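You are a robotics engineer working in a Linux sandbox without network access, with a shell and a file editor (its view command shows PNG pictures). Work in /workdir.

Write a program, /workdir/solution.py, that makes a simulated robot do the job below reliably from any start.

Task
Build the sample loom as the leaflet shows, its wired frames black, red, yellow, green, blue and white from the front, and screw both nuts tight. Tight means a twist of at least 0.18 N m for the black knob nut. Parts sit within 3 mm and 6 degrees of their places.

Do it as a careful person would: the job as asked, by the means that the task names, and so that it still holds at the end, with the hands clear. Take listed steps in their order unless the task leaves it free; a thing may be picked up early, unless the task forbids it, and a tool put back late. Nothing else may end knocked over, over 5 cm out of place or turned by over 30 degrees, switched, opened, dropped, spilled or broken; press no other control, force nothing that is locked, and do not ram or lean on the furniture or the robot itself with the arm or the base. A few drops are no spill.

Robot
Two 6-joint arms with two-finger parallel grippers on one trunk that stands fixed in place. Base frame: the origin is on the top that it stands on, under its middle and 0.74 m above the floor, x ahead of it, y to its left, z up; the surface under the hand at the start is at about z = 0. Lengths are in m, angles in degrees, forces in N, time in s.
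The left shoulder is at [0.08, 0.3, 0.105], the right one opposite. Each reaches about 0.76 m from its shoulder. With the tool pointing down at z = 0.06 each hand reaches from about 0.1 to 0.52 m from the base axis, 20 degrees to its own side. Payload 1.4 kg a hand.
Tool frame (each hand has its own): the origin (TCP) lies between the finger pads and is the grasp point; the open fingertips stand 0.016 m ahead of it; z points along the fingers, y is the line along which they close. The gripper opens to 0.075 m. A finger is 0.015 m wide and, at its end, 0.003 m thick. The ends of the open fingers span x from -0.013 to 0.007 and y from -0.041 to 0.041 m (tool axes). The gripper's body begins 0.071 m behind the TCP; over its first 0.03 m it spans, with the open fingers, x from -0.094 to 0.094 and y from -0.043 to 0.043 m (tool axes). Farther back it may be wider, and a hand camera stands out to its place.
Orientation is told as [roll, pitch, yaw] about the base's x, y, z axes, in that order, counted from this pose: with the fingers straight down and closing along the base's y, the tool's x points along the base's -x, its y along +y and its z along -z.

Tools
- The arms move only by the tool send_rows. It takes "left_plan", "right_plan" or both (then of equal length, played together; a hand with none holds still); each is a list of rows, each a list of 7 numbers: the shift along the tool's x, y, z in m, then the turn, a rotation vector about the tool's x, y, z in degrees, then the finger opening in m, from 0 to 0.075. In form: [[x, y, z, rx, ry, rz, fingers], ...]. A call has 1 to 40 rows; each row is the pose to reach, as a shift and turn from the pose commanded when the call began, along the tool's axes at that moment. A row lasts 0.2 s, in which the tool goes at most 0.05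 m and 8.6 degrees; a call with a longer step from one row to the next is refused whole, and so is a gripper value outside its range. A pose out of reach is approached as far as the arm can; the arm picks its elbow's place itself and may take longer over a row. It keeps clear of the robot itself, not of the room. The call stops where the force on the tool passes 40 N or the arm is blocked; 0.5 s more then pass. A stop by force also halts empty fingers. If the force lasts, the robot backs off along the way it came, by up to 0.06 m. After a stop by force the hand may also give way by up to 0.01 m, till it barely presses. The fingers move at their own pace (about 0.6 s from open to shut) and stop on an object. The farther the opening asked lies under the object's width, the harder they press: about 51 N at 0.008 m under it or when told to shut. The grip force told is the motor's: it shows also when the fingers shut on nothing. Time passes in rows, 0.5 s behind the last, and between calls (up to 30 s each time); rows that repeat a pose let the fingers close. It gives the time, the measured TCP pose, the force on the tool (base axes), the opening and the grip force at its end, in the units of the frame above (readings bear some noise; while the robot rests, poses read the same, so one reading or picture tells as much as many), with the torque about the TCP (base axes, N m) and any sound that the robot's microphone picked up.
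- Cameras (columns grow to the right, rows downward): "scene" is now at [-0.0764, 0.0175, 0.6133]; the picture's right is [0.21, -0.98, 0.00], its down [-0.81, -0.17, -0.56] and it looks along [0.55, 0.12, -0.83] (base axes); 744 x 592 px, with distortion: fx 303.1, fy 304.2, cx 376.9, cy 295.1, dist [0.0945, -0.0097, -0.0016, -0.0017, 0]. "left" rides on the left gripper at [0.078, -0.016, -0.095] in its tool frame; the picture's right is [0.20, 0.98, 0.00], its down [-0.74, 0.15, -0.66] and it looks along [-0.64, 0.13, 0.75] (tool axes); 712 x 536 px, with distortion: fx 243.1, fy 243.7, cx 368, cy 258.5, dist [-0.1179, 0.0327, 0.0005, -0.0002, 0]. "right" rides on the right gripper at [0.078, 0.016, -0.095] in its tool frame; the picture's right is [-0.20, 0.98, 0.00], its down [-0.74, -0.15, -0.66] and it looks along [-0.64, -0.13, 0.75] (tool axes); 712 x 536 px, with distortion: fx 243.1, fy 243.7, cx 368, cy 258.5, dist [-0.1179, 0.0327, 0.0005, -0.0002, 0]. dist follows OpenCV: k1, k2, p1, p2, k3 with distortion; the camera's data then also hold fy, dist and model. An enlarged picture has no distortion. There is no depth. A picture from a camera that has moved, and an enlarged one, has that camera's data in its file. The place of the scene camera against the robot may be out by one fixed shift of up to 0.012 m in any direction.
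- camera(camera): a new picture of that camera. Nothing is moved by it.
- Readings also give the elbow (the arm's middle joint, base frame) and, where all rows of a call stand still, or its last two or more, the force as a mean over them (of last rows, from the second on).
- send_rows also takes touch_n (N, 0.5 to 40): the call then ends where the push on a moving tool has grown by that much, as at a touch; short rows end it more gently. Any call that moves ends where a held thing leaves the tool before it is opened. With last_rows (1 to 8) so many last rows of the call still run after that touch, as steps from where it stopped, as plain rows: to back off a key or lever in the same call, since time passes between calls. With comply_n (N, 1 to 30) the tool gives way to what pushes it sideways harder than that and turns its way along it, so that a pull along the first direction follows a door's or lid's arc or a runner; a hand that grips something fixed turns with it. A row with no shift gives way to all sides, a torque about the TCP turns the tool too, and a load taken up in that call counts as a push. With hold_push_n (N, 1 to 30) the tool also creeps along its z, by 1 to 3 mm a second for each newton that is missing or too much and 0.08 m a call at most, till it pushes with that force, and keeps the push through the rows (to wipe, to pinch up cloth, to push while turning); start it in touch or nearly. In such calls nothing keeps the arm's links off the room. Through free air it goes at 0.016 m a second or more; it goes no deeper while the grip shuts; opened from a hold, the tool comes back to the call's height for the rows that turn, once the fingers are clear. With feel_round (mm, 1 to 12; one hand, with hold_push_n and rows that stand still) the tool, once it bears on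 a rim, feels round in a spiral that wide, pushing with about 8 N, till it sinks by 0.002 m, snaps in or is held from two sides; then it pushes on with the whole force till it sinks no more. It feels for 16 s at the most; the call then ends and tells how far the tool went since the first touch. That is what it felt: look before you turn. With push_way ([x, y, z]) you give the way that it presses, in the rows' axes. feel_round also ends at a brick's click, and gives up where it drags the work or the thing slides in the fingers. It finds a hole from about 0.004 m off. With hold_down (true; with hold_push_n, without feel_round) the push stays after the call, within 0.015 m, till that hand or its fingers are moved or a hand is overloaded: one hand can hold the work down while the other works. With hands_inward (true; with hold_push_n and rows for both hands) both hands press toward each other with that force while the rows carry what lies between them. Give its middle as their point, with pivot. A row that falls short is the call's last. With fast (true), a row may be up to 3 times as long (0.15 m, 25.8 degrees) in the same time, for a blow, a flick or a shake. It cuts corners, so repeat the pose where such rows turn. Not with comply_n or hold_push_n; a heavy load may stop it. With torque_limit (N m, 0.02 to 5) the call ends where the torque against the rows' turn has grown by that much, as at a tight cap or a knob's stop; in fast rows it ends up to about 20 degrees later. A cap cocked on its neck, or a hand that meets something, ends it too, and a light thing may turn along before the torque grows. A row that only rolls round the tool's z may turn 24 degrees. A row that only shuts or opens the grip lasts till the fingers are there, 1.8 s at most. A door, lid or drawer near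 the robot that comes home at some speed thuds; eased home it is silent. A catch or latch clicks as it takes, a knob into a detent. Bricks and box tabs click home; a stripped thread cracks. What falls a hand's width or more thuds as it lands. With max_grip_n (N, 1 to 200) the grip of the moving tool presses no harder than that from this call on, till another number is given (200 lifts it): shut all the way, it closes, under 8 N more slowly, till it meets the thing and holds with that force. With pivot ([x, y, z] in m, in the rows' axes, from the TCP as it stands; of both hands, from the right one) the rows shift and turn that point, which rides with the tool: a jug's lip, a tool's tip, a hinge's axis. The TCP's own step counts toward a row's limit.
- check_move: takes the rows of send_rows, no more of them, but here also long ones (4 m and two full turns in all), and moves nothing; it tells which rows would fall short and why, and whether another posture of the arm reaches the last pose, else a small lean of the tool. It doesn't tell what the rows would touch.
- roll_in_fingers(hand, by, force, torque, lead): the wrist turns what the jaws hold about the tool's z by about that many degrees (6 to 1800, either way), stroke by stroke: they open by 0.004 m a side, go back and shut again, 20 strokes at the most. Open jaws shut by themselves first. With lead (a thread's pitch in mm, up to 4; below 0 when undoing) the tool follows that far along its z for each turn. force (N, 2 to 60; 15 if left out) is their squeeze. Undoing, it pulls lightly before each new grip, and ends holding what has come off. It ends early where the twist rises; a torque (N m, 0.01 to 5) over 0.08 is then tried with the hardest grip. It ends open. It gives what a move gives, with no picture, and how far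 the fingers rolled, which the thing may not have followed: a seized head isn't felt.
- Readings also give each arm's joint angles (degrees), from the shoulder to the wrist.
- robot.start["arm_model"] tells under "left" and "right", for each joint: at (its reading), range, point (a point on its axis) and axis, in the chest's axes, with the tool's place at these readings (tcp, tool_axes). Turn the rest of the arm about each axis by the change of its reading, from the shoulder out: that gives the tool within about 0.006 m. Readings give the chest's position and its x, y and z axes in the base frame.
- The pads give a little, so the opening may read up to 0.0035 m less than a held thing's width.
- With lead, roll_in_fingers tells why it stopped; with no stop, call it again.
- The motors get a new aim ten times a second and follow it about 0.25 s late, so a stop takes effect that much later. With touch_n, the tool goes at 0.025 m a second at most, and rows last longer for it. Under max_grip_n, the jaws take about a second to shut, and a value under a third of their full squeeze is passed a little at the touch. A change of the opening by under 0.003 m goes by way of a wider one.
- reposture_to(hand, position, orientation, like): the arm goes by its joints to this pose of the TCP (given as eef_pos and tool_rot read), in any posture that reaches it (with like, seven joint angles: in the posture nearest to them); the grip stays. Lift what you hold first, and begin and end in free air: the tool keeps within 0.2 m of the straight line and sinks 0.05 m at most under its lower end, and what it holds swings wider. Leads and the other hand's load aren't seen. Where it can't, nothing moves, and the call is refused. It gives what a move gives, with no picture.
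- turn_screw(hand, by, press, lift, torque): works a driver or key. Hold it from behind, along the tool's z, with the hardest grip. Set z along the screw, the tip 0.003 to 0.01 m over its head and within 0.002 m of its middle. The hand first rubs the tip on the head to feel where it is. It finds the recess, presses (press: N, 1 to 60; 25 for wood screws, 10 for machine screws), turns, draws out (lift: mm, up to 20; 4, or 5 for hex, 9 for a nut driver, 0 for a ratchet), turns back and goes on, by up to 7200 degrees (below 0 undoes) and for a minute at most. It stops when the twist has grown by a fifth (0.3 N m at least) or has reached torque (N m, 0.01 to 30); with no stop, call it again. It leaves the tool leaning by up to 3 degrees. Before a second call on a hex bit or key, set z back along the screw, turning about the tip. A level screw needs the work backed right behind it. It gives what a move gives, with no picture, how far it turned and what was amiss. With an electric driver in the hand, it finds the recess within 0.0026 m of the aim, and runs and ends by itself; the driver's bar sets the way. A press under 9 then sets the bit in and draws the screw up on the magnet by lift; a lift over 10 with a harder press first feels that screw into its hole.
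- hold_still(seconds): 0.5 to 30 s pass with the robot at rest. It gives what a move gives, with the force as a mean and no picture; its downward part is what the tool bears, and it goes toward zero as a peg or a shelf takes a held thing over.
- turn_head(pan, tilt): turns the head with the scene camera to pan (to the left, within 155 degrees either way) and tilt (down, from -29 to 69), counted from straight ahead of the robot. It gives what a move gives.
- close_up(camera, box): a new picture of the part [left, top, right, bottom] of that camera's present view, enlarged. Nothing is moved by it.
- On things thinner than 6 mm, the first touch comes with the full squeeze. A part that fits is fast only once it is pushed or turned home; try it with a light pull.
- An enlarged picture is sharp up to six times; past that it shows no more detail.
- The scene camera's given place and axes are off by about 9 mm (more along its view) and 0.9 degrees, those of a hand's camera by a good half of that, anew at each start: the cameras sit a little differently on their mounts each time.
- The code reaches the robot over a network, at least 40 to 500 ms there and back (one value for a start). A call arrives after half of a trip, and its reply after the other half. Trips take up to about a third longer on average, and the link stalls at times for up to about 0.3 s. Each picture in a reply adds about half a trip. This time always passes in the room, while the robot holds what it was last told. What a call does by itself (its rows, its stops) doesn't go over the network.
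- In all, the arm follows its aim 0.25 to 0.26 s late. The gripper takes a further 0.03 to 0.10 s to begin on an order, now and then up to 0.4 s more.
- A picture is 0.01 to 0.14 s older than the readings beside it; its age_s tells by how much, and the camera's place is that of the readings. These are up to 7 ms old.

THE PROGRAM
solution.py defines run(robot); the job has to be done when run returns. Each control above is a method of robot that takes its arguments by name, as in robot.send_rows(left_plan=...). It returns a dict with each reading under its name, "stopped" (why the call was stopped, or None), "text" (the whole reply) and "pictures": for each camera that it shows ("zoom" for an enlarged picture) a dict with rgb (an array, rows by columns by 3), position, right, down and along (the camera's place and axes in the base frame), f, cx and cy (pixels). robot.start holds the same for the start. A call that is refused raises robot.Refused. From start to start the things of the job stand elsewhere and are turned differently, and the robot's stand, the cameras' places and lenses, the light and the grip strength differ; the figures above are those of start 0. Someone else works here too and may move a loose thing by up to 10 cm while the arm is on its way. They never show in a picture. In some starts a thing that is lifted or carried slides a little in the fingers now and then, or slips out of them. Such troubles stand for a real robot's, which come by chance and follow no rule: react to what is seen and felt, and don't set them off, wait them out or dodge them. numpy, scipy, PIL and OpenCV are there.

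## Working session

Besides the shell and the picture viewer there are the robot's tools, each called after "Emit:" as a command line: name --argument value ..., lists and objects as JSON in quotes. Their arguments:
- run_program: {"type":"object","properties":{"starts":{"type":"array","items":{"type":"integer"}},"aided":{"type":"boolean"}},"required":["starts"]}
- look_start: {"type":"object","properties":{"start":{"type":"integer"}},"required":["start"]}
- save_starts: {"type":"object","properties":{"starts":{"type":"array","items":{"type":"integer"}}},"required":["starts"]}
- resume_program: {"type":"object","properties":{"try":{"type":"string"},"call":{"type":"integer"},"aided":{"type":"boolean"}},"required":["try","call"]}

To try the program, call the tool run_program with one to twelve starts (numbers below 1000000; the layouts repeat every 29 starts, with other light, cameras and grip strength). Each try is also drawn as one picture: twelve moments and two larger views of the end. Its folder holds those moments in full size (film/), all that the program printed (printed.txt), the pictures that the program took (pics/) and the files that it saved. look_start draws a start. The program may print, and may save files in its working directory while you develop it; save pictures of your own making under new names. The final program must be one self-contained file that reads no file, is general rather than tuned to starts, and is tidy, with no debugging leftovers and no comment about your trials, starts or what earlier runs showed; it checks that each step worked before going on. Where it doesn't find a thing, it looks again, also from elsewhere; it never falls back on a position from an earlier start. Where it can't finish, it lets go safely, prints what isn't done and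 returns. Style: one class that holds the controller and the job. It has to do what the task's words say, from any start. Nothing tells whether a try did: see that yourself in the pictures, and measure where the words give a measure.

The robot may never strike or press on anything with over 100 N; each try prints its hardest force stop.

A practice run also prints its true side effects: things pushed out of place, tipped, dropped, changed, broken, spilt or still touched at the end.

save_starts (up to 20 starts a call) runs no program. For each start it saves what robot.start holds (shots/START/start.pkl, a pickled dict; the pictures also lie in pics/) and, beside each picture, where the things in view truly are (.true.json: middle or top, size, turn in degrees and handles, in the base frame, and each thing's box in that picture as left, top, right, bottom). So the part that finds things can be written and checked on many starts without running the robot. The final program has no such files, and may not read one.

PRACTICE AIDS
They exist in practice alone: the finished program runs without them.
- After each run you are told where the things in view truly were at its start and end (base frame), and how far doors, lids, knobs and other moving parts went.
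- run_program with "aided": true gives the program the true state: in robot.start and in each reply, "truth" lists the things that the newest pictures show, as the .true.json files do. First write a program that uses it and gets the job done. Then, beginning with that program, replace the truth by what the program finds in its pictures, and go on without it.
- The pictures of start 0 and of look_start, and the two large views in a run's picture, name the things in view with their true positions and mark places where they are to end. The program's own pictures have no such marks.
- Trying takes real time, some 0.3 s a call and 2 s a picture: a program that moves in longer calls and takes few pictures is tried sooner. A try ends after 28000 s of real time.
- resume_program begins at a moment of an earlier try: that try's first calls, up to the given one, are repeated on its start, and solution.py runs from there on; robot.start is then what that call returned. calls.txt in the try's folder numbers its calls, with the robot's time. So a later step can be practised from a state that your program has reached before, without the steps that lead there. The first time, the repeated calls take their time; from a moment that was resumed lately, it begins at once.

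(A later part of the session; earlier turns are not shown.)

```bash
cd /workdir; cat src/d_vision.py src/e_search.py src/f1_grips.py src/f2_paths.py
```

```text
# ---------------------------------------------------------------- fitting shapes to pictures

LUMA = np.array([0.3, 0.5, 0.2], 'f4')
LOG_COLOURS = np.log(np.array(list(COLOURS.values())) + 15.0)
REACH = 7
FEWEST_EDGES = 8


def make_body(name, T, shape=None, parent=None):
    """Something with a pose on its parent. Its slots and lever tie that pose to the shared covariance."""
    return SimpleNamespace(name=name, T=T, shape=shape, parent=parent, slots=np.zeros(0, int), lever=np.eye(6))


def place_of(body):
    return body.T if body.parent is None else place_of(body.parent) @ body.T


def lineage(body):
    return [] if body is None else [body] + lineage(body.parent)


def camera_pose(picture):
    axes = Rotation.from_matrix(np.c_[picture['right'], picture['down'], picture['along']])
    return pose(picture['position'], axes.as_matrix())


def make_shot(picture, camera):
    return SimpleNamespace(
        image=picture['rgb'].astype('f4'), camera=camera, blurred={},
        focal=np.array([picture['f'], picture.get('fy', picture['f'])]),
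        centre=np.array([picture['cx'], picture['cy']]), dist=picture.get('dist', np.zeros(5)),
        size=np.array(picture['rgb'].shape[1::-1]))


def pixels(shot, points, camera=None):
    """Where points of the base frame lie in a picture; those out of view lie far outside it."""
    camera = place_of(shot.camera) if camera is None else camera
    local = (points - camera[:3, 3]) @ camera[:3, :3]
    flat = local[..., :2] / np.maximum(local[..., 2:], 1e-3)
    flat *= np.minimum(1, 2.4 / np.maximum(np.linalg.norm(flat, axis=-1, keepdims=True), 1e-9))
    x, y = flat[..., 0], flat[..., 1]
    k1, k2, p1, p2, k3 = shot.dist
    r = x * x + y * y
    grow = 1 + r * (k1 + r * (k2 + r * k3))
    bent = np.stack([x * grow + 2 * p1 * x * y + p2 * (r + 2 * x * x),
                     y * grow + p1 * (r + 2 * y * y) + 2 * p2 * x * y], -1)
    return bent * shot.focal + shot.centre


def in_picture(shot, spots, border=4):
    return ((spots > border) & (spots < shot.size - 1 - border)).all(-1)


def colours_at(shot, spots, blur):
    if blur not in shot.blurred:
        shot.blurred[blur] = cv2.GaussianBlur(shot.image, (0, 0), blur)
    grid = spots.reshape(len(spots), -1, 2).astype('f4')
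    found = cv2.remap(shot.blurred[blur], grid, None, cv2.INTER_LINEAR, borderMode=cv2.BORDER_REPLICATE)
    return found.reshape(spots.shape[:-1] + (3,))


def contour(edges, T, eye):
    """The edge samples as they show from a point: places, outward ways, directions, and which face it."""
    eye = (eye - T[:3, 3]) @ T[:3, :3]
    sight = edges.points - eye
    sight -= edges.along * (sight * edges.along).sum(1, keepdims=True)
    across = unit(np.cross(edges.along, sight))
    front1, front2 = (edges.n1 * sight).sum(1) < 0, (edges.n2 * sight).sum(1) < 0
    out = unit(edges.n1 + edges.n2)
    rim = front1 != front2
    out[rim] = (across * np.sign((across * out).sum(1, keepdims=True)))[rim]
    curved = edges.kind == ROUND
    sine = np.minimum(edges.radius / np.maximum(np.linalg.norm(sight, axis=1), 1e-6), 0.9)[:, None]
    out[curved] = (across * np.sqrt(1 - sine ** 2) - unit(sight) * sine)[curved]
    fronting = curved | np.where(edges.kind == CONCAVE, front1 & front2, front1 | front2)
    return carry(T, edges.points + out * edges.radius[:, None]), out @ T[:3, :3].T, edges.along @ T[:3, :3].T, fronting


def visible_edges(shot, targets, scenery, scale, most=600):
    """Sample points on the targets' edges that the camera sees, with the change of colour to expect."""
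    eye = place_of(shot.camera)[:3, 3]
    rows = []
    for index, body in enumerate(targets):
        edges = body.shape.edges
        points, out, along, fronting = contour(edges, place_of(body), eye)
        spots = pixels(shot, points)
        stretch = np.linalg.norm(pixels(shot, points + along * edges.length[:, None]) - spots, axis=1)
        stretch *= fronting & in_picture(shot, spots)
        run = np.cumsum(stretch)
        keep = np.flatnonzero(np.diff(run // max(2 + 1.5 * scale, run[-1] / (2 * most)), prepend=0) > 0)
        rows.append((points[keep], out[keep], along[keep], np.full(len(keep), index), keep,
                     edges.number[keep] + 1000 * index, edges.kind[keep], edges.slack[keep]))
    points, out, along, owner, sample, edge, kind, slack = [np.concatenate(column) for column in zip(*rows)]
    bodies = [(body.shape, place_of(body)) for body in scenery]
    sight = points + out * (slack[:, None] + 0.2 * MM) - eye
    length = np.linalg.norm(sight, axis=1)
    seen = cast(eye, unit(sight), bodies)[0] > length - 0.3 * MM
    points, along, owner, sample, edge, kind, slack, length = [
        a[seen] for a in (points, along, owner, sample, edge, kind, slack, length)]
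    spots = pixels(shot, points)
    across = unit(np.cross(along, points - eye))
    normal = unit(pixels(shot, points + along * 1e-5) - spots)[:, ::-1] * [1, -1]
    zoom = ((pixels(shot, points + across * 1e-5) - spots) * normal).sum(1) / 1e-5
    step = across * (np.sign(zoom) * np.maximum(1.2 * scale / (np.abs(zoom) + 1), slack))[:, None]
    (far1, stuff1, face1, _), (far2, stuff2, face2, _) = [
        cast(eye, unit(points + sign * step - eye), bodies) for sign in (1, -1)]
    change = LOG_COLOURS[stuff1] - LOG_COLOURS[stuff2]
    brighter = change @ LUMA
    tint = change - change.mean(1, keepdims=True)
    tint = 2.0 * unit(tint) * np.minimum(1, np.linalg.norm(tint, axis=1, keepdims=True) / 0.2)
    lean = np.clip(brighter / 0.9 + 0.45 * (face1[:, 2] - face2[:, 2]), -1, 1)
    distinct = (stuff1 != stuff2) | ((face1 * face2).sum(1) < 0.9) | (np.abs(far1 - far2) > 6 * MM)
    keep = distinct & (np.minimum(far1, far2) > length - 0.012 - 8 * np.linalg.norm(step, axis=1))
    crowd = np.bincount(edge[keep], minlength=edge.max(initial=0) + 1)[edge]
    weight = np.where(kind == CONCAVE, 0.5, 1.0) / np.sqrt(1 + crowd / 8)
    local = np.zeros_like(points)
    for index, body in enumerate(targets):
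        local[owner == index] = carry(inverse(place_of(body)), points[owner == index])
    return SimpleNamespace(
        local=local[keep], owner=owner[keep], sample=sample[keep], normal=normal[keep], weight=weight[keep],
        zoom=np.abs(zoom[keep]), unsigned=(1 / (1 + np.abs(lean)))[keep].astype('f4'),
        signed=(tint + (lean / (1 + np.abs(lean)))[:, None] * LUMA)[keep].astype('f4'))


def edge_motion(shot, marks, targets, free):
    """The samples' pixels, and how these move with the whitened steps of the free bodies."""
    points = np.zeros_like(marks.local)
    for index, body in enumerate(targets):
        points[marks.owner == index] = carry(place_of(body), marks.local[marks.owner == index])
    spots = pixels(shot, points)
    slope = np.stack([pixels(shot, points + way * 1e-6) - spots for way in np.eye(3)], -1) / 1e-6
    motion = 0
    for body, root in free:
        T = place_of(body)
        sign = np.array([any(b is body for b in lineage(t)) for t in targets], float)[marks.owner]
        sign -= any(b is body for b in lineage(shot.camera))
        shift = slope @ T[:3, :3] * sign[:, None, None]
        motion = motion + np.concatenate([shift, np.cross(carry(inverse(T), points)[:, None], shift)], -1) @ root
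    return spots, motion


def edge_response(change, marks, rows=slice(None)):
    """How well relative changes of colour (sample, place, colour) agree with the edge expected."""
    return np.abs(change @ LUMA) * marks.unsigned[rows, None] + np.einsum('npc,nc->np', change, marks.signed[rows])


def saturate(response):
    response = np.maximum(response, 0) ** 2
    return response / (response + 0.12 ** 2)


def edge_candidates(shot, marks, spots, scale):
    """The best few edges across each sample: their offsets in pixels and their strengths."""
    steps = np.arange(-REACH - 2, REACH + 3) * scale
    tangent = marks.normal[:, ::-1] * [1, -1]
    grid = (spots[:, None, None] + steps[:, None, None] * marks.normal[:, None, None]
            + np.array([-1.5, 0, 1.5])[:, None] * scale * tangent[:, None, None])
    profile = colours_at(shot, grid, 0.6 * scale).mean(2)
    level = profile.mean(1, keepdims=True) + 15
    response = edge_response((profile[:, 2:] - profile[:, :-2]) / level, marks) * 1.5
    before, here, after = response[:, :-2], response[:, 1:-1], response[:, 2:]
    strength = saturate(here) * ((here > before) & (here >= after))
    offset = steps[2:-2] + scale * 0.5 * (after - before) / np.maximum(2 * here - before - after, 1e-6)
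    best = np.argsort(-strength, axis=1)[:, :3]
    return np.take_along_axis(offset, best, 1), np.take_along_axis(strength, best, 1)


def fit(shot, targets, scenery, cov, rng, beam=6):
    """Finds the poses of the uncertain bodies and the camera that lay the targets' edges on the picture's.

    Nothing is changed. The result tells the share of the outline that found an edge, the poses, and
    the step and covariance of the shared estimate; it is None if too little is in view.
    """
    chains = [b for body in targets + [shot.camera] for b in lineage(body)]
    bodies = list({id(b): b for b in chains if len(b.slots)}.values())
    shared = np.hstack([cov[:, b.slots] @ b.lever.T for b in bodies])
    values, vectors = np.linalg.eigh(np.vstack([b.lever @ shared[b.slots] for b in bodies]))
    vectors, deviations = vectors[:, values > 1e-11], np.sqrt(values[values > 1e-11])
    free = list(zip(bodies, np.split(vectors * deviations, len(bodies))))
    before = [body.T for body in bodies]

    def move(state):
        for (body, root), T in zip(free, before):
            body.T = T @ nudge(root @ state)

    def outline(state, scale):
        move(state)
        return visible_edges(shot, targets, scenery, scale)

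    def settle(state, marks, scale, widths):
        move(state)
        spots, motion = edge_motion(shot, marks, targets, free)
        found, strength = edge_candidates(shot, marks, spots, scale)
        slope, blur = np.einsum('na,nak->nk', marks.normal, motion), np.hypot(0.8 * scale, 0.15 * MM * marks.zoom)
        step = np.zeros(len(state))
        for width in widths:
            near = strength * np.exp(-0.5 * ((found - (slope @ step)[:, None]) / (width * blur[:, None])) ** 2)
            share = near / (near.sum(1, keepdims=True) + 0.25) * (marks.weight / blur ** 2 / width)[:, None]
            normal = np.eye(len(state)) + slope.T @ (slope * share.sum(1)[:, None])
            step = np.linalg.solve(normal, slope.T @ (share * found).sum(1) - state)
        state = state + step
        support = marks.weight @ near.max(1) / (marks.weight.sum() + 3)
        return SimpleNamespace(state=state, support=support, score=support - 0.002 * (state @ state), normal=normal)

    def search():
        rest = np.zeros(len(deviations))
        marks = outline(rest, 1)
        if len(marks.owner) < FEWEST_EDGES:
            return None
        doubt = np.sqrt(np.median((edge_motion(shot, marks, targets, free)[1] ** 2).sum((1, 2))))
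        ladder = 2 ** np.arange(int(np.clip(np.log2(doubt / 4), 0, 2)), -1, -1)
        coarse = outline(rest, ladder[0]) if ladder[0] > 1 else marks
        coarse = coarse if len(coarse.owner) >= FEWEST_EDGES else marks
        guesses = [rest] + likely_states(shot, coarse, *edge_motion(shot, coarse, targets, free), ladder[0],
                                         int(np.clip(12 * doubt ** 2, 300, 12000)), beam if doubt > 2.5 else 1, rng)
        for scale in ladder:
            fits = []
            for state in guesses:
                own = outline(state, scale) if len(ladder) > 1 else marks
                if len(own.owner) >= FEWEST_EDGES:
                    first = settle(state, own, scale, np.geomspace(3, 1.3, 8))
                    fits.append(settle(first.state, own, scale, np.geomspace(1.8, 1, 8)))
            fits.sort(key=lambda f: -f.score)
            guesses = [f.state for f in fits[:max(2, len(fits) // 2)]]
        marks = outline(guesses[0], 1) if guesses else None
        if marks is None or len(marks.owner) < FEWEST_EDGES:
            return None
        result = settle(guesses[0], marks, 1, np.geomspace(1.5, 1, 10))
        gain = shared @ vectors / deviations
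        result.step, result.count = gain @ result.state, len(marks.owner)
        result.cov = cov - gain @ (np.eye(len(rest)) - np.linalg.inv(result.normal)) @ gain.T
        return result

    outcome = search()
    move(np.zeros(len(deviations)))
    return outcome


def likely_states(shot, marks, spots, motion, scale, trials, wanted, rng):
    """Tries random steps of the bodies and returns the best few that differ from each other."""
    states = rng.standard_normal((trials, motion.shape[-1])) * rng.uniform(0.3, 1.3, (trials, 1))
    rows = np.unique(np.linspace(0, len(spots) - 1, 200).astype(int))
    moved = (spots[rows, :, None] + motion[rows] @ states.T).transpose(0, 2, 1).astype('f4')
    one, other = [colours_at(shot, moved + sign * 1.5 * scale * marks.normal[rows, None].astype('f4'), 0.8 * scale)
                  for sign in BOTH]
    found = saturate(0.6 * edge_response((one - other) / ((one + other) / 2 + 15), marks, rows))
    scores = marks.weight[rows] @ found / marks.weight[rows].sum() - 0.002 * (states ** 2).sum(1)
    shifts, best = moved[::10].transpose(1, 0, 2) / scale, []
    for _ in range(wanted):
        best.append(scores.argmax())
        scores[np.linalg.norm(shifts - shifts[best[-1]], axis=2).mean(1) < 2.5] = -9
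    return list(states[best])


# ---------------------------------------------------------------- searching a picture

def projection(shot):
    """The matrix that takes points of the base frame into an undistorted picture."""
    return np.vstack([np.c_[np.diag(shot.focal), shot.centre], [0, 0, 1]]) @ inverse(place_of(shot.camera))[:3]


def overhead(shot, scenery, points, pitch):
    """The picture as if the camera looked straight down, and a mask of where it shows none of the scenery."""
    eye = place_of(shot.camera)[:3, 3]
    flat = (points - eye)[:, :2] * [1, -1] * eye[2] / np.maximum(eye[2] - points[:, 2:], 0.4 * eye[2]) / pitch
    view = SimpleNamespace(camera=make_body('overhead', pose(eye, rot('x', 180))), blurred={}, dist=np.zeros(5),
                           focal=np.full(2, eye[2] / pitch), centre=8 - flat.min(0), size=np.ptp(flat, axis=0).astype(int) + 16)
    warp = projection(shot)[:, :3] @ np.linalg.inv(projection(view)[:, :3])
    blur = max(0.5, 0.4 * shot.focal[0] * pitch / np.linalg.norm(points.mean(0) - eye))
    view.image = cv2.warpPerspective(cv2.GaussianBlur(shot.image, (0, 0), blur), warp, tuple(view.size),
                                     flags=cv2.INTER_LINEAR | cv2.WARP_INVERSE_MAP, borderMode=cv2.BORDER_REPLICATE)
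    grid = np.stack(np.meshgrid(*[(np.arange(size // 4) + 0.5) * size / (size // 4) for size in view.size]), -1)
    rays = unit(np.c_[(grid.reshape(-1, 2) - view.centre) / view.focal * [1, -1], -np.ones(grid.size // 2)])
    clear = (cast(eye, rays, [(b.shape, place_of(b)) for b in scenery])[3] < 0) & in_picture(shot, pixels(shot, eye + rays))
    return view, cv2.resize(clear.reshape(grid.shape[:2]).astype('f4'), tuple(view.size))


def spot(shot, shape, rests, scenery, centre, half, step=0.004):
    """Lays a shape's outline on an undistorted picture, in each way of resting, at each place of a grid.

    Returns the best poses round the centre with their scores, the best first.
    """
    reach = carry(np.array(rests), shape.corners).reshape(-1, 3)
    reach = np.array([reach.min(0), reach.max(0)]) + np.outer((-1, 1), [*half, 0])
    view, mask = overhead(shot, scenery, centre + np.array(list(itertools.product(*reach.T))), 0.45 * step)
    levels = np.log(cv2.GaussianBlur(view.image, (0, 0), 0.6) + 15)
    slopes = [cv2.Sobel(levels, -1, *way, scale=0.3) for way in ((1, 0), (0, 1))]
    project, ways, answers = projection(view), {}, {}

    def answer(way, unsigned, *signed):
        if way not in ways:
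            cos, sin = np.cos(way * np.pi / 8), np.sin(way * np.pi / 8)
            ways[way] = (cv2.addWeighted(slopes[0], cos, slopes[1], sin, 0),
                         np.abs(cv2.addWeighted(slopes[0], -sin, slopes[1], cos, 0) @ LUMA))
        across, askew = ways[way]
        response = np.abs(across @ LUMA) * (unsigned / 4) + across @ (np.array(signed, 'f4') / 4) - askew
        return (cv2.dilate(saturate(response), np.ones((3, 3))) - 0.15) * mask

    size = tuple((2 * np.asarray(half) / step + 1).astype(int))
    corner = np.array([-half[0], -half[1], 0])
    best, which = np.zeros(size[::-1], 'f4'), np.zeros(size[::-1], int)
    for index, rest in enumerate(rests):
        body = make_body('sought', pose(centre) @ rest, shape)
        marks = visible_edges(view, [body], [body], 0.7, 60)
        if len(marks.owner) < FEWEST_EDGES:
            continue
        rows = np.searchsorted(np.cumsum(marks.weight), (np.arange(48) + 0.5) / 48 * marks.weight.sum())
        keys = np.c_[np.arctan2(marks.normal[:, 1], marks.normal[:, 0]) * 8 / np.pi, 4 * marks.unsigned, 4 * marks.signed]
        total = np.zeros_like(best)
        for key, point in zip(map(tuple, np.round(keys[rows]).tolist()), carry(body.T, marks.local[rows]) + corner):
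            if key not in answers:
                answers[key] = answer(*key)
            grid = np.c_[project[:, :2] * step, project @ np.r_[point, 1]]
            total += cv2.warpPerspective(answers[key], grid, size, flags=cv2.INTER_NEAREST | cv2.WARP_INVERSE_MAP)
        which[total > best], best = index, np.maximum(best, total)
    rows, columns = np.nonzero((best == cv2.dilate(best, np.ones((7, 7)))) & (best > 4))
    found = [(best[r, c] / 48, pose(centre + corner + [c * step, r * step, 0]) @ rests[which[r, c]])
             for r, c in zip(rows, columns)]
    return sorted(found, key=lambda entry: -entry[0])[:40]


def colour_misfit(shot, body, scenery, rng):
    """How far a thing's hue, taken against the table's, is from its drawing's."""
    eye, T = place_of(shot.camera)[:3, 3], place_of(body)
    near = rng.uniform(body.shape.low, body.shape.high, (300, 3))
    points = carry(T, np.vstack([near, near + rng.normal(0, 0.05, near.shape)]))
    points = points[in_picture(shot, pixels(shot, points))]
    _, material, _, met = cast(eye, unit(points - eye), [(b.shape, place_of(b)) for b in [body] + scenery])
    if min((met == 0).sum(), (met < 0).sum()) < 10:
        return 0.0
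    excess = np.log(colours_at(shot, pixels(shot, points), 0.8) + 15) - LOG_COLOURS[material]
    return np.std(np.median(excess[met == 0], axis=0) - np.median(excess[met < 0], axis=0))


def top_colour(shot, T):
    """The colour, as logarithms, along the top bar of a wired frame."""
    points = np.array([(0, y, z) for y, z in ((-45, 62), (-30, 62), (30, 62), (45, 62), (-5, 82), (5, 82))]) * MM
    return np.log(np.median(colours_at(shot, pixels(shot, carry(T, points)), 0.8), axis=0) + 15)


def name_colours(colours):
    """The frames' names for six colours, whatever the light's own colour."""
    expected = LOG_COLOURS[[MATERIALS.index(name) for name in FRAMES]]
    misfit = ((colours - colours.mean(0))[:, None] - (expected - expected.mean(0))) @ (np.eye(3) - 0.2)
    return [FRAMES[index] for index in linear_sum_assignment((misfit ** 2).sum(-1))[1]]


# ---------------------------------------------------------------- grips

def holds(name):
    """Where a part can be pinched: place, heading of the tool, width, height of the fingertips' lowest corner, cost."""
    if name == 'side':
        return [((x, 0, z), 0, 12, z - 12, abs(x) * 0.02 + (103 - z) * 0.01) for x in (-32, -16, 0, 16, 32) for z in (103, 85)]
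    if name in FRAMES:
        return [((0, 0, 72), 90, 6, 64, 0), ((0, 0, 68), 90, 6, 55, 0), ((0, 0, 73), 0, 22, 65, 0.6)]
    if name == 'nut':
        return [((0, 0, 1), 0, 30, -4.5, 0)]
    width, reach, depths = {'bar': (16, 45, (5,)), 'rail': (40, 60, (3.5,)), 'cloth': (22.6, 30, (8, 5.5, 3.5)),
                            'warp': (28, 30, (9, 6, 3.5))}[name]
    return [((0, y, 1), 90, width, -depth, abs(y) * 0.03 + (depths[0] - depth) * 0.4)
            for y in np.linspace(-reach, reach, 7) for depth in depths]


def symmetries(name):
    """Turns that leave a part as it is, as far as gripping and fitting it go, and what each costs."""
    rolls = range(-40, 41, 8) if name in ('cloth', 'warp') else (0,)
    turns = list(itertools.product(range(0, 360, 10 if name == 'nut' else 180), rolls))
    return np.array([offset(yaw=yaw, pitch=roll) for yaw, roll in turns]), np.array([0.02 * abs(roll) for _, roll in turns])


def make_grips(name, shape, mount):
    """The tool's poses, in a part's frame, in which the fingers hold it and nothing else of the hand meets it."""
    grips = []
    for place, yaw, width, lowest, cost in holds(name):
        tilts = np.arange(-35, 61, 5)
        tools = tool_pose(np.zeros(3), yaw, tilts)
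        tips, pads = carry(tools, np.array([(-3.9, 0, 16), (6.1, 0, 16)]) * MM), carry(tools, np.array([(0, 0, 9)]) * MM)
        tools[:, :2, 3] = np.array(place[:2]) * MM - pads[:, 0, :2]
        tools[:, 2, 3] = lowest * MM - tips[..., 2].min(1)
        fingers, housing = hand_balls(mount, (width + 2) * MM)
        clear = ((clearance(tools, fingers, [(shape, pose())], False) > 0)
                 & (clearance(tools, housing, [(shape, pose())], False) > 4 * MM))
        costs = cost + 0.015 * np.abs(tilts - 10) + 0.08 * np.maximum(0, tilts - 45)
        grips.append(SimpleNamespace(tools=tools[clear], width=width * MM, costs=costs[clear]))
    return [grip for grip in grips if len(grip.tools)]


def withdrawn(tools, distance):
    """Tool poses moved up, but square to the fingers' closing line, so that these pass a part on both sides."""
    closing = tools[..., :3, 1]
    way = unit([0, 0, 1] - closing * closing[..., 2:])
    return pose(tools[..., :3, 3] + way * np.asarray(distance)[..., None] / np.maximum(way[..., 2:], 0.5), tools[..., :3, :3])


def height_to_clear(tools, shape, T):
    """How far the tool has to rise for its fingertips to be well above a part."""
    tips = carry(tools, np.array([(0, 0, 0.016)]))[..., 0, 2]
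    return np.clip(carry(T, shape.corners)[:, 2].max() + 0.022 - tips, 0.025, 0.09)


# ---------------------------------------------------------------- paths

JOINT_LEVERS = np.array([0.4, 0.45, 0.35, 0.25, 0.22, 0.13]) * DEG


def joint_distance(a, b):
    """Roughly how far the hand travels between two postures."""
    return np.linalg.norm((a - b) * JOINT_LEVERS, axis=-1)


def joint_line(a, b, step):
    return np.linspace(a, b, int(joint_distance(a, b) / step) + 2)[1:]


def plan_path(hand, start, goal, room, rng):
    """Postures to pass on the way to the goal, as far from things as can be had; None if there is no way."""
    at_start, at_goal = room(np.array([start, goal])) - 1.5 * MM
    lifted = [joint_angles(hand, raised(forward(hand, q), h)) for q in (start, goal) for h in (0.03, 0.06, 0.1, 0.15)]
    for margin in (0.03, 0.018, 0.01, 0.005):
        def passable(a, b):
            line = joint_line(a, b, max(0.012, margin))
            needed = np.minimum(at_start + 0.2 * joint_distance(line, start), at_goal + 0.2 * joint_distance(line, goal))
            return (room(line) >= np.minimum(needed, margin)).all()

        if passable(start, goal):
            return [goal]
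        middles = start + (goal - start) * rng.uniform(-0.2, 1.2, (240, 1)).clip(0, 1)
        vias = np.vstack([lifted, middles + rng.standard_normal((240, 6)) * rng.uniform(3, 26, (240, 1))])
        vias = vias[(leeway(vias) > 1) & (forward(hand, vias)[:, 0, 3] < 0.66)]
        vias = vias[room(vias) >= np.minimum(margin, max(at_start, at_goal) + 0.005)]
        lengths = (joint_distance(start, vias)[:, None] + joint_distance(vias[:, None], vias) + joint_distance(vias, goal)
                   + 0.03 * (1 - np.eye(len(vias))))
        leaves, arrives, tries = {}, {}, 0
        for i, j in zip(*np.unravel_index(np.argsort(lengths, axis=None), lengths.shape)):
            if i not in leaves:
                leaves[i] = passable(start, vias[i])
            if leaves[i] and j not in arrives:
                arrives[j] = passable(vias[j], goal)
            if leaves[i] and arrives[j]:
                if i == j or passable(vias[i], vias[j]):
                    return [vias[i], goal] if i == j else [vias[i], vias[j], goal]
                tries += 1
            if tries > 60 or lengths[i, j] > joint_distance(start, goal) + 0.012 / margin:
                break
    return None


def rows_between(start, poses, shift=0.046, turn=8.0):
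    """The poses with as many more between them as keep each step within a row's limits."""
    rows = []
    for T in poses:
        step = gap(start, T)
        count = int(max(np.linalg.norm(step[:3]) / shift, np.linalg.norm(step[3:]) / DEG / turn)) + 1
        rows.extend(between(start, T, np.arange(1, count + 1) / count))
        start = T
    return np.array(rows)


def best_correction(lever, error):
    """The joint step that best removes a scaled error, given that each joint that moves stops a little off."""
    best, least = np.zeros(6), error @ error
    for chosen in itertools.product((0.0, 1.0), repeat=6):
        used = lever * chosen
        step = np.linalg.solve(used.T @ used + 0.3 * np.eye(6), used.T @ error)
        cost = ((error - used @ step) ** 2).sum() + ((used * STOP_SCATTER) ** 2).sum() + 0.3 * step @ step
        if cost < least and np.abs(step[np.array(chosen) > 0]).min(initial=1) > 0.05:
            best, least = step, cost
    return best
```

```bash
cd /workdir; cat src/g_robot.py src/h_look.py
```

```text
# ---------------------------------------------------------------- the controller and the job

class Setback(Exception):
    """A step did not work out as planned."""


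PARKED = np.array([112, 20, 55, 82, 0, 0])
ARM_ERRORS = np.array([[1.0, 1.0, 1.0, 2.0, 2.5, 3.5], [0, 0.4, 0.5, 1.5, 1.5, 0.5], [0.06] * 6])
BACKLASH = np.array([-0.12, 0, 0, 0, -0.05, -0.05])
ARM_RESIDUAL = spread(1.2, 0.3)
SIDE_PLAY = spread([0.35, 0.35, 0.1], [0.5, 0.06, 0.12])
KIT = ('base', 'leaflet', 'full rack', 'side', 'side', 'warp', 'cloth', 'rail', 'bar', 'bar', 'nut', 'nut', 'stand')
STEPS = ([('side', offset(y=side * GROOVE, z=16)) for side in (-1, 1)]
         + [('warp', offset(80, z=51)), ('cloth', offset(-80, z=51)), ('bar', offset(111, z=68)), ('bar', offset(-111, z=68))]
         + [(name, offset(x, z=46)) for name, x in reversed(list(zip(FRAMES, SLOTS)))]
         + [('rail', offset(z=137))] + [('nut', offset(y=side * STUD, z=151)) for side in (-1, 1)])
ENTRY = {'warp': 34, 'cloth': 34, 'bar': 20, 'rail': 24, 'nut': 12, **dict.fromkeys(FRAMES, 85)}
RAISED = {'side': 3.0, 'leaflet': 3.0}
USUAL_TURNS = {'base': 15, 'full rack': 9, 'stand': 9, 'leaflet': 9, 'side': 12, 'nut': 0}
SURE = {'cloth': 0.4, 'stand': 0.42, 'bar': 0.55, 'rail': 0.55, 'nut': 0.55}


class LoomBuilder:
    """Keeps one estimate of the arms, the cameras and the things on the table, and builds the loom with it."""

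    def __init__(self, robot):
        self.robot, self.rng, self.kit = robot, np.random.default_rng(0), make_kit()
        self.cov, self.tracked, self.lenses = np.zeros((0, 0)), [], {}
        self.things = [make_body('mast', pose(), self.kit['mast'])]
        self.things += [make_body('foot', pose(place), self.kit['foot']) for place in FOOT.values()]
        self.base, self.sides, self.lost = None, [], []
        self.head = self.add_camera('scene', None, spread(9, 0.9))
        self.arms = [self.add_arm(hand) for hand in SIDE]
        self.sense(robot.start)

    # ------------------------------------------------------------ the estimate

    def track(self, body, cov):
        """Takes a body into the estimate, or forgets what was known of it."""
        if not len(body.slots):
            body.slots = len(self.cov) + np.arange(len(cov))
            self.cov = np.pad(self.cov, (0, len(cov)))
            self.tracked.append(body)
        self.cov[body.slots], self.cov[:, body.slots] = 0, 0
        self.cov[np.ix_(body.slots, body.slots)] = cov
        return body

    def loosen(self, body, cov):
        self.cov[np.ix_(body.slots[-6:], body.slots[-6:])] += cov

    def accept(self, result):
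        self.cov = (result.cov + result.cov.T) / 2
        for body in self.tracked:
            body.T = body.T @ nudge(body.lever @ result.step[body.slots])
        for arm in self.arms:
            fitted = arm.tool.T
            arm.errors = arm.errors + result.step[arm.tool.slots[:-6]].reshape(3, 6)
            self.pose_arm(arm)
            arm.residual = gap(forward(arm.hand, arm.joints), fitted)
            arm.tool.T = fitted

    def motion(self, body, T):
        """How a frame at T that rides on the body moves, in its own axes, with each figure of the estimate."""
        lever = np.zeros((6, len(self.cov)))
        for link in lineage(body):
            if len(link.slots):
                lever[:, link.slots] += adjoint(inverse(T) @ place_of(link)) @ link.lever
        return lever

    def doubt(self, body, other, T):
        """The deviations of a frame at T on one body against another body."""
        lever = self.motion(body, T) - self.motion(other, T)
        return np.sqrt(np.abs(np.diag(lever @ self.cov @ lever.T)))

    def put(self, body, T, cov, parent=None):
        body.T, body.parent = T if parent is None else inverse(place_of(parent)) @ T, parent
        self.track(body, cov)

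    def put_as_seen(self, body, T, camera):
        """Sets a thing on the table where a camera shows it, and as wrong as that camera is."""
        self.put(body, T, np.zeros((6, 6)))
        sight = carry(inverse(T), place_of(camera)[None, :3, 3])[0]
        lever = np.diag([1.0, 1, 0, 0, 0, 1])
        lever[:2, 2] = -sight[:2] / sight[2]
        lever = lever @ self.motion(camera, T)
        self.cov[body.slots] = lever @ self.cov
        self.cov[:, body.slots] = self.cov @ lever.T
        self.loosen(body, spread([4, 4, RAISED.get(body.name, 0.2)], [0.15, 0.15, 2.5]))

    def add_camera(self, name, parent, cov):
        picture = self.robot.start['pictures'][name]
        T = camera_pose(picture) if parent is None else inverse(parent.T) @ camera_pose(picture)
        camera = self.track(make_body(name, T, parent=parent), cov)
        self.lenses[name] = make_shot(picture, camera)
        return camera

    def add_arm(self, hand):
        """An arm's errors are, for each joint, an offset, a sag under its weight and a backlash."""
        T = read_pose(self.robot.start, hand)
        tool = self.track(make_body(hand, T, self.kit['palm']), np.diag(np.r_[ARM_ERRORS.ravel() ** 2, np.diag(ARM_RESIDUAL)]))
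        return SimpleNamespace(
            hand=hand, tool=tool, camera=self.add_camera(hand, tool, spread([4.5, 4.5, 5.5], 0.4)),
            fingers=[make_body('finger', pose(), self.kit[hand, side], tool) for side in BOTH],
            limbs=[make_body('limb', pose(), self.kit['limb']) for _ in range(2)],
            aim=T, read=joint_angles(hand, T), way=np.zeros(6), play=JOINT_PLAY.copy(), droop=np.zeros(6),
            errors=np.array([np.zeros(6), np.zeros(6), BACKLASH]), residual=np.zeros(6),
            opening=OPEN, width=OPEN, load=None, parked=False, synced=False)

    def pose_arm(self, arm):
        causes = np.array([np.ones(6), weight_on_joints(arm.hand, arm.read), arm.way])
        arm.joints = arm.read + (arm.errors * causes).sum(0)
        points, _, T = arm_chain(arm.hand, arm.joints)
        arm.tool.T = T @ nudge(arm.residual)
        slope = jacobian(arm.hand, arm.joints) * DEG
        arm.tool.lever = np.hstack([slope * cause for cause in causes] + [np.eye(6)])
        for finger, side in zip(arm.fingers, BOTH):
            finger.T = pose((0, side * arm.width / 2, 0))
        for limb, a, b in zip(arm.limbs, points[1:], points[2:]):
            limb.T = facing(a, b)

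    def sense(self, reply):
        """Follows the arms by their readings; what the arms' errors do not explain fades as they move."""
        self.reply = reply
        for arm in self.arms:
            read = joint_angles(arm.hand, read_pose(reply, arm.hand))
            moved, arm.read, arm.width = read - arm.read, read, reply[arm.hand + '_grip_width']
            arm.way = np.clip(arm.way + moved / 0.14, -1, 1)
            kept, slots = np.exp(-np.linalg.norm(moved) / 20), arm.tool.slots[-6:]
            arm.residual = arm.residual * kept
            self.cov[slots] *= kept
            self.cov[:, slots] *= kept
            self.loosen(arm.tool, (1 - kept ** 2) * ARM_RESIDUAL)
            self.pose_arm(arm)

    def call(self, control, **arguments):
        self.sense(getattr(self.robot, control)(**arguments))
        return self.reply

    # ------------------------------------------------------------ moving

    def postures(self, arm, tools):
        return joint_angles(arm.hand, tools @ inverse(nudge(arm.residual)))

    def obstacles(self, arm, *ignored):
        others = [body for other in self.arms if other is not arm for body in (other.tool, *other.limbs)]
        return [(body.shape, place_of(body)) for body in self.things + others
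                if not any(body is b for b in (arm.load, *ignored))]

    def room(self, arm, joints, balls, obstacles):
        """How far the hand, as the balls fill it, and the forearm stay from things in each posture."""
        points, _, tools = arm_chain(arm.hand, joints)
        forearms = facing(points[:, 2], points[:, 3])
        return np.minimum(clearance(tools, balls, obstacles), clearance(forearms, FOREARM_BALLS, obstacles) + 0.005)

    def send(self, arm, poses, **options):
        """Plays poses as rows. Returns False if the arm was stopped or could not get there."""
        rows = rows_between(arm.aim, poses, *((0.13, 23.0) if options.get('fast') else ()))
        while len(rows):
            turned = np.cumsum(np.linalg.norm(gap(np.concatenate([[arm.aim], rows[:-1]]), rows)[:, 3:], axis=1))
            part, rows = np.split(rows, [min(40, np.searchsorted(turned, 170 * DEG))])
            steps = gap(arm.aim, part)
            plan = np.c_[steps[:, :3], steps[:, 3:] / DEG, np.full(len(part), arm.opening)]
            reply = self.call('send_rows', **{arm.hand + '_plan': plan.tolist()}, **options)
            arm.aim, arm.parked = part[-1], False
            if reply['stopped'] or any('out of reach' in key for key in reply):
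                arm.aim, arm.synced = read_pose(reply, arm.hand), False
                return False
        return True

    def follow(self, arm, path, free=True, **options):
        """Leads the arm through postures. Each joint is told as much more as its friction will hold it back."""
        start, last, aim = arm.read, arm.joints.copy(), joint_angles(arm.hand, arm.aim)
        behind, way, aims = aim - start - arm.droop, np.zeros(6), []
        for joints in path:
            going = np.abs(joints - last) > 0.04
            way = np.where(going, np.sign(joints - last), way)
            read = joints - (arm.errors * [np.ones(6), weight_on_joints(arm.hand, joints), way]).sum(0)
            lead = np.maximum(arm.play, np.minimum(way * behind, arm.play + 0.3) * (np.abs(read - start) < 0.5) * free)
            if not aims and len(path) > 1:
                aims.append(np.where(going & (way * behind < 0.7 * arm.play), start + arm.droop + 0.7 * way * arm.play, aim))
            aim, last = np.where(going, read + arm.droop + way * lead, aim), np.where(going, joints, last)
            aims.append(aim)
        aims = np.clip(aims, JOINT_LOW - [2, 2, 8, 2, 2, 2], JOINT_HIGH + 2)
        arrived = self.send(arm, forward(arm.hand, aims), **options)
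        if arrived and free and arm.synced:
            surplus = (aim - arm.read - arm.droop - way * arm.play) * (way * arm.way > 0.9) * (np.abs(arm.read - start) > 0.12)
            arm.play = np.clip(arm.play + 0.3 * way * surplus, 0.4 * JOINT_PLAY, 2 * JOINT_PLAY)
            arm.droop = np.clip(arm.droop + 0.2 * surplus, -JOINT_PLAY, JOINT_PLAY)
        return arrived

    def glide(self, arm, tools, pace=5.0, free=True, **options):
        """Moves the true tool along straight lines, by so many millimetres a row."""
        path = self.postures(arm, rows_between(arm.tool.T, tools, pace * MM, 0.45 * pace))
        if leeway(path).min() < min(-4, leeway(arm.joints) - 1):
            raise Setback('the way is out of reach')
        return self.follow(arm, path, free, **options)

    def settle(self, arm, goal, focus, tolerance):
        """Brings a frame that rides on the tool to a goal, as far as the readings tell."""
        for _ in range(7):
            error = gap(arm.tool.T @ focus, goal) / tolerance
            lever = adjoint(inverse(focus)) @ jacobian(arm.hand, arm.joints) * DEG / tolerance[:, None]
            step = best_correction(lever, error)
            if np.abs(error).max() < 1 or not step.any():
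                return
            if np.abs(error).max() > 8:
                self.glide(arm, [goal @ inverse(focus)], 10)
            else:
                self.follow(arm, [arm.joints + step])

    def travel(self, arm, goal):
        """Takes the arm, and what it holds, round everything else to a posture."""
        balls, obstacles = np.vstack(hand_balls(arm.camera.T, max(arm.opening, arm.width))), self.obstacles(arm)
        if arm.load is not None:
            balls = np.vstack([balls, np.c_[carry(arm.load.T, arm.load.shape.balls[:, :3]), arm.load.shape.balls[:, 3]]])
        corners = plan_path(arm.hand, arm.joints, goal, lambda q: self.room(arm, q, balls, obstacles), self.rng)
        if corners is None:
            raise Setback('no free way for the arm')
        path, last = [], arm.joints
        for corner in corners:
            line = joint_line(last, corner, 0.03)
            path += [(last + line[0]) / 2, *line[:-1], (corner + [last, *line][-2]) / 2, corner]
            last = corner
        if not self.follow(arm, path):
            raise Setback('the arm was stopped on its way')

    def sync(self, arm):
        """Makes the pose that the robot holds as commanded known again; for free air only."""
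        turn = Rotation.from_matrix(arm.aim[:3, :3] @ DOWN).as_euler('xyz', degrees=True)
        try:
            self.call('reposture_to', hand=arm.hand, position=arm.aim[:3, 3].tolist(), orientation=turn.tolist())
            arm.synced = True
        except self.robot.Refused:
            arm.synced = False

    def park(self, arm):
        if not arm.parked:
            self.travel(arm, PARKED * [SIDE[arm.hand], 1, 1, 1, 1, 1])
            if not arm.synced:
                self.sync(arm)
            arm.parked = True

    def take_up(self, arm):
        """Clears the table for one arm."""
        for other in self.arms:
            if other is not arm:
                self.park(other)
        if not arm.synced:
            self.park(arm)

    def set_fingers(self, arm, opening, **options):
        arm.opening = float(np.clip(opening, 0, OPEN))
        self.send(arm, [arm.aim], **options)

    # ------------------------------------------------------------ looking

    def scenery(self):
        return self.things + [body for arm in self.arms for body in (arm.tool, *arm.fingers, *arm.limbs)]

    def photograph(self, camera, points, border=12):
        """An enlarged picture that takes in the points, as far as they are in view."""
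        lens = self.lenses[camera.name]
        spots = np.clip(pixels(lens, points), 0, lens.size)
        low, high = spots.min(0) - border, spots.max(0) + border
        size = lens.size * np.clip(((high - low) / lens.size).max(), 0.17, 1)
        low = np.clip((low + high - size) / 2, 0, lens.size - size)
        reply = self.robot.close_up(camera=camera.name, box=np.r_[low, low + size].astype(int).tolist())
        if camera.parent is not None:
            self.loosen(camera.parent, spread(0.25, 0.06))
        self.loosen(camera, spread(0.04, 0.012))
        return make_shot(reply['pictures']['zoom'], camera)

    def see(self, shot, targets, enough=0.3):
        """Improves the estimate by a picture of the targets. Returns whether they were seen."""
        result = fit(shot, targets, self.scenery(), self.cov, self.rng)
        if result is None or result.score < enough:
            return False
        self.accept(result)
        return True

    def find(self, body, views, any_turn=False):
        """Searches pictures, each with its centre and half size on the table, for a thing that rests there."""
        turn = 90 if any_turn and body.name != 'nut' else USUAL_TURNS.get(body.name, 90)
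        rests = [offset(z=body.shape.rest / MM, yaw=yaw) for yaw in np.arange(-turn, turn + 1, 3)]
        others = [b for b in self.scenery() if b is not body]
        found = [(score, T, shot) for shot, *area in views for score, T in spot(shot, body.shape, rests, others, *area)]
        taken = [(b.shape, place_of(b)) for b in self.things if b is not body and b.name != 'stand']
        found = [entry for entry in sorted(found, key=lambda entry: -entry[0])
                 if clearance(entry[1][None], body.shape.balls, taken, False)[0] > -2.5 * MM]
        before, best = (body.T, body.parent, self.cov.copy()), None
        for score, T, shot in found[:4]:
            if best is not None and score < 0.8 * found[0][0]:
                break
            self.put_as_seen(body, T, shot.camera)
            result = fit(shot, [body], others + [body], self.cov, self.rng, 2)
            if result is not None and result.count >= 20:
                result.score -= 2 * max(0, colour_misfit(shot, body, others, self.rng) - 0.12) * (body.name in ('cloth', 'warp'))
                if result.score > (best[1].score if best else SURE.get(body.name, 0.45)):
                    best = T, result
        if best is None:
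            body.T, body.parent, self.cov = before
            return False
        body.T = best[0]
        self.accept(best[1])
        return True

    def calibrate_mounts(self):
        """Finds how each camera sits on its hand by the open fingers in the first pictures."""
        for arm in self.arms:
            self.see(self.lenses[arm.hand], arm.fingers)

    def overview(self):
        """Enlarged pictures of the whole table from the head, with both arms out of the way."""
        for arm in self.arms:
            self.park(arm)
        centres, half = [np.array([0.36, y, 0]) for y in (-0.26, 0.17, 0.6)], np.array([0.33, 0.23])
        corners = np.array([(x, y, 0) for x in BOTH for y in BOTH]) * np.r_[half + [0, 0.04], 0]
        return [(self.photograph(self.head, centre + corners, 0), centre, half) for centre in centres]

    def look_from(self, arm, centre, turn=0.0):
        """Brings a hand's camera over a place of the table and returns a view of it, or None."""
        self.take_up(arm)
        way = centre[:2] - FOOT[arm.hand][:2]
        bearing = np.arctan2(way[1], way[0]) / DEG + turn
        tools = np.array([tool_pose(centre * [1, 1, 0] + rot('z', bearing + yaw) @ [-back, 0, z], bearing + yaw, tilt)
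                          for yaw in (0, 30, -30) for back in (0.06, 0.12, 0.18, 0.24) for z in (0.19, 0.23)
                          for tilt in (0, 10, 20, 30)])
        joints, cameras = self.postures(arm, tools), tools @ arm.camera.T
        sight = unit(centre - cameras[:, :3, 3])
        aimed = (sight * (cameras @ offset(roll=14))[:, :3, 2]).sum(1)
        cost = -sight[:, 2] * -1.0 - 3 * aimed + np.linalg.norm(centre - cameras[:, :3, 3], axis=1)
        balls = np.vstack(hand_balls(arm.camera.T, OPEN))
        cost[(leeway(joints) < 4) | (self.room(arm, joints, balls, self.obstacles(arm)) < 0.02)] = np.inf
        if np.isinf(cost.min()):
            return None
        if arm.load is None:
            arm.opening = OPEN
        self.travel(arm, joints[cost.argmin()])
        half = np.array([0.15, 0.15])
        corners = np.array([(x, y, 0) for x in BOTH for y in BOTH]) * np.r_[half + 0.04, 0]
        return self.photograph(arm.camera, centre + corners, 0), centre * [1, 1, 0], half

    def add_thing(self, name):
        body = self.track(make_body(name, pose(), self.kit[name]), np.zeros((6, 6)))
        body.seated, body.shunned = False, []
        return body

    def search(self, views, any_turn=False):
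        """Looks for the things that are lost, and takes in those that show."""
        for body in list(self.lost):
            if self.find(body, views, any_turn):
                self.lost = [b for b in self.lost if b is not body]
                self.things.append(body)
                if body.name == 'full rack':
                    self.name_frames(body, min(views, key=lambda view: np.linalg.norm(view[1] - body.T[:3, 3]))[0])

    def name_frames(self, rack, shot):
        rack.name, rack.shape = 'rack', self.kit['rack']
        places = [rack.T @ offset(x=x, z=6) for x in RACK_SLOTS]
        for name, T in zip(name_colours(np.array([top_colour(shot, T) for T in places])), places):
            self.things.append(self.add_thing(name))
            self.put(self.things[-1], T, spread([0.4, 1.5, 0.3], [0.3, 1.2, 0.3]), rack)

    def hunt(self, wanted):
        """Looks for lost things from the head and then from the hands, until none of the wanted names is lost."""
        def missing():
            return [body for body in self.lost if body.name in wanted]

        if missing():
            views = self.overview()
            self.search(views)
            if missing():
                self.search(views, True)
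        last = [body.T[:3, 3] for body in missing() if body.T[:3, 3].any()]
        hidden = [place_of(body)[:3, 3] + [0.06, 0.08, 0] for body in self.things if body.name in ('side', 'base', 'rack')]
        grid = [np.array([x, y, 0]) for y in (0.6, 0.4, 0.15, -0.15, -0.4) for x in (0.22, 0.45)]
        for centre in last + hidden + grid:
            if missing():
                view = self.look_from(self.arms[int(centre[1] < 0)], centre)
                if view is not None:
                    self.search([view], True)
        if missing():
            raise Setback('not found: ' + ', '.join(body.name for body in missing()))

    def survey(self):
        """Finds the kit, then shows the base to each hand, which tells how that arm's readings are off."""
        self.calibrate_mounts()
        self.lost = [self.add_thing(name) for name in KIT]
        self.base = self.lost[0]
        self.first_move()
        self.hunt(('base', 'full rack', 'side'))
        for arm in reversed(self.arms):
            for turn in (0, 25, -25):
                view = self.look_from(arm, self.base.T[:3, 3], turn)
                if view is not None and self.see(view[0], [self.base], 0.42):
                    break

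    def first_move(self):
        """Lifts both hands clear of what may stand under them, before anything is known."""
        for arm in self.arms:
            if not self.glide(arm, [arm.tool.T @ offset(z=-20), tool_pose(arm.tool.T[:3, 3] + [-0.015, 0, 0.085], 0, 20)], 16):
                raise Setback('the arm cannot rise')

    def inspect(self, arm, part):
        """Takes a close look at a part that is not held. Returns whether it is where it was thought to be."""
        around = carry(place_of(part), part.shape.balls[:, :3])
        shot = self.photograph(arm.camera, self.in_view(arm.camera, around), 25)
        return self.see(shot, [part], 0.3)

    def in_view(self, camera, points):
        shown = in_picture(self.lenses[camera.name], pixels(self.lenses[camera.name], points))
        return points[shown] if shown.any() else points

    def watch(self, job):
        """Measures the held part against the loom."""
        arm, part = job.arm, job.part
        self.loosen(part, spread(0.3, 0.25))
        marks = [self.base] + self.sides
        held = carry(place_of(part), part.shape.balls[:, :3])
        near = np.vstack([carry(place_of(body), body.shape.balls[:, :3]) for body in marks])
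        near = near[np.linalg.norm(near[:, None] - held[::3], axis=2).min(1) < 0.06]
        found = []
        for camera in (arm.camera, self.head):
            shot = self.photograph(camera, self.in_view(camera, np.vstack([held, near])))
            found.append(self.see(shot, marks) & self.see(shot, [part]))
        return any(found)
```

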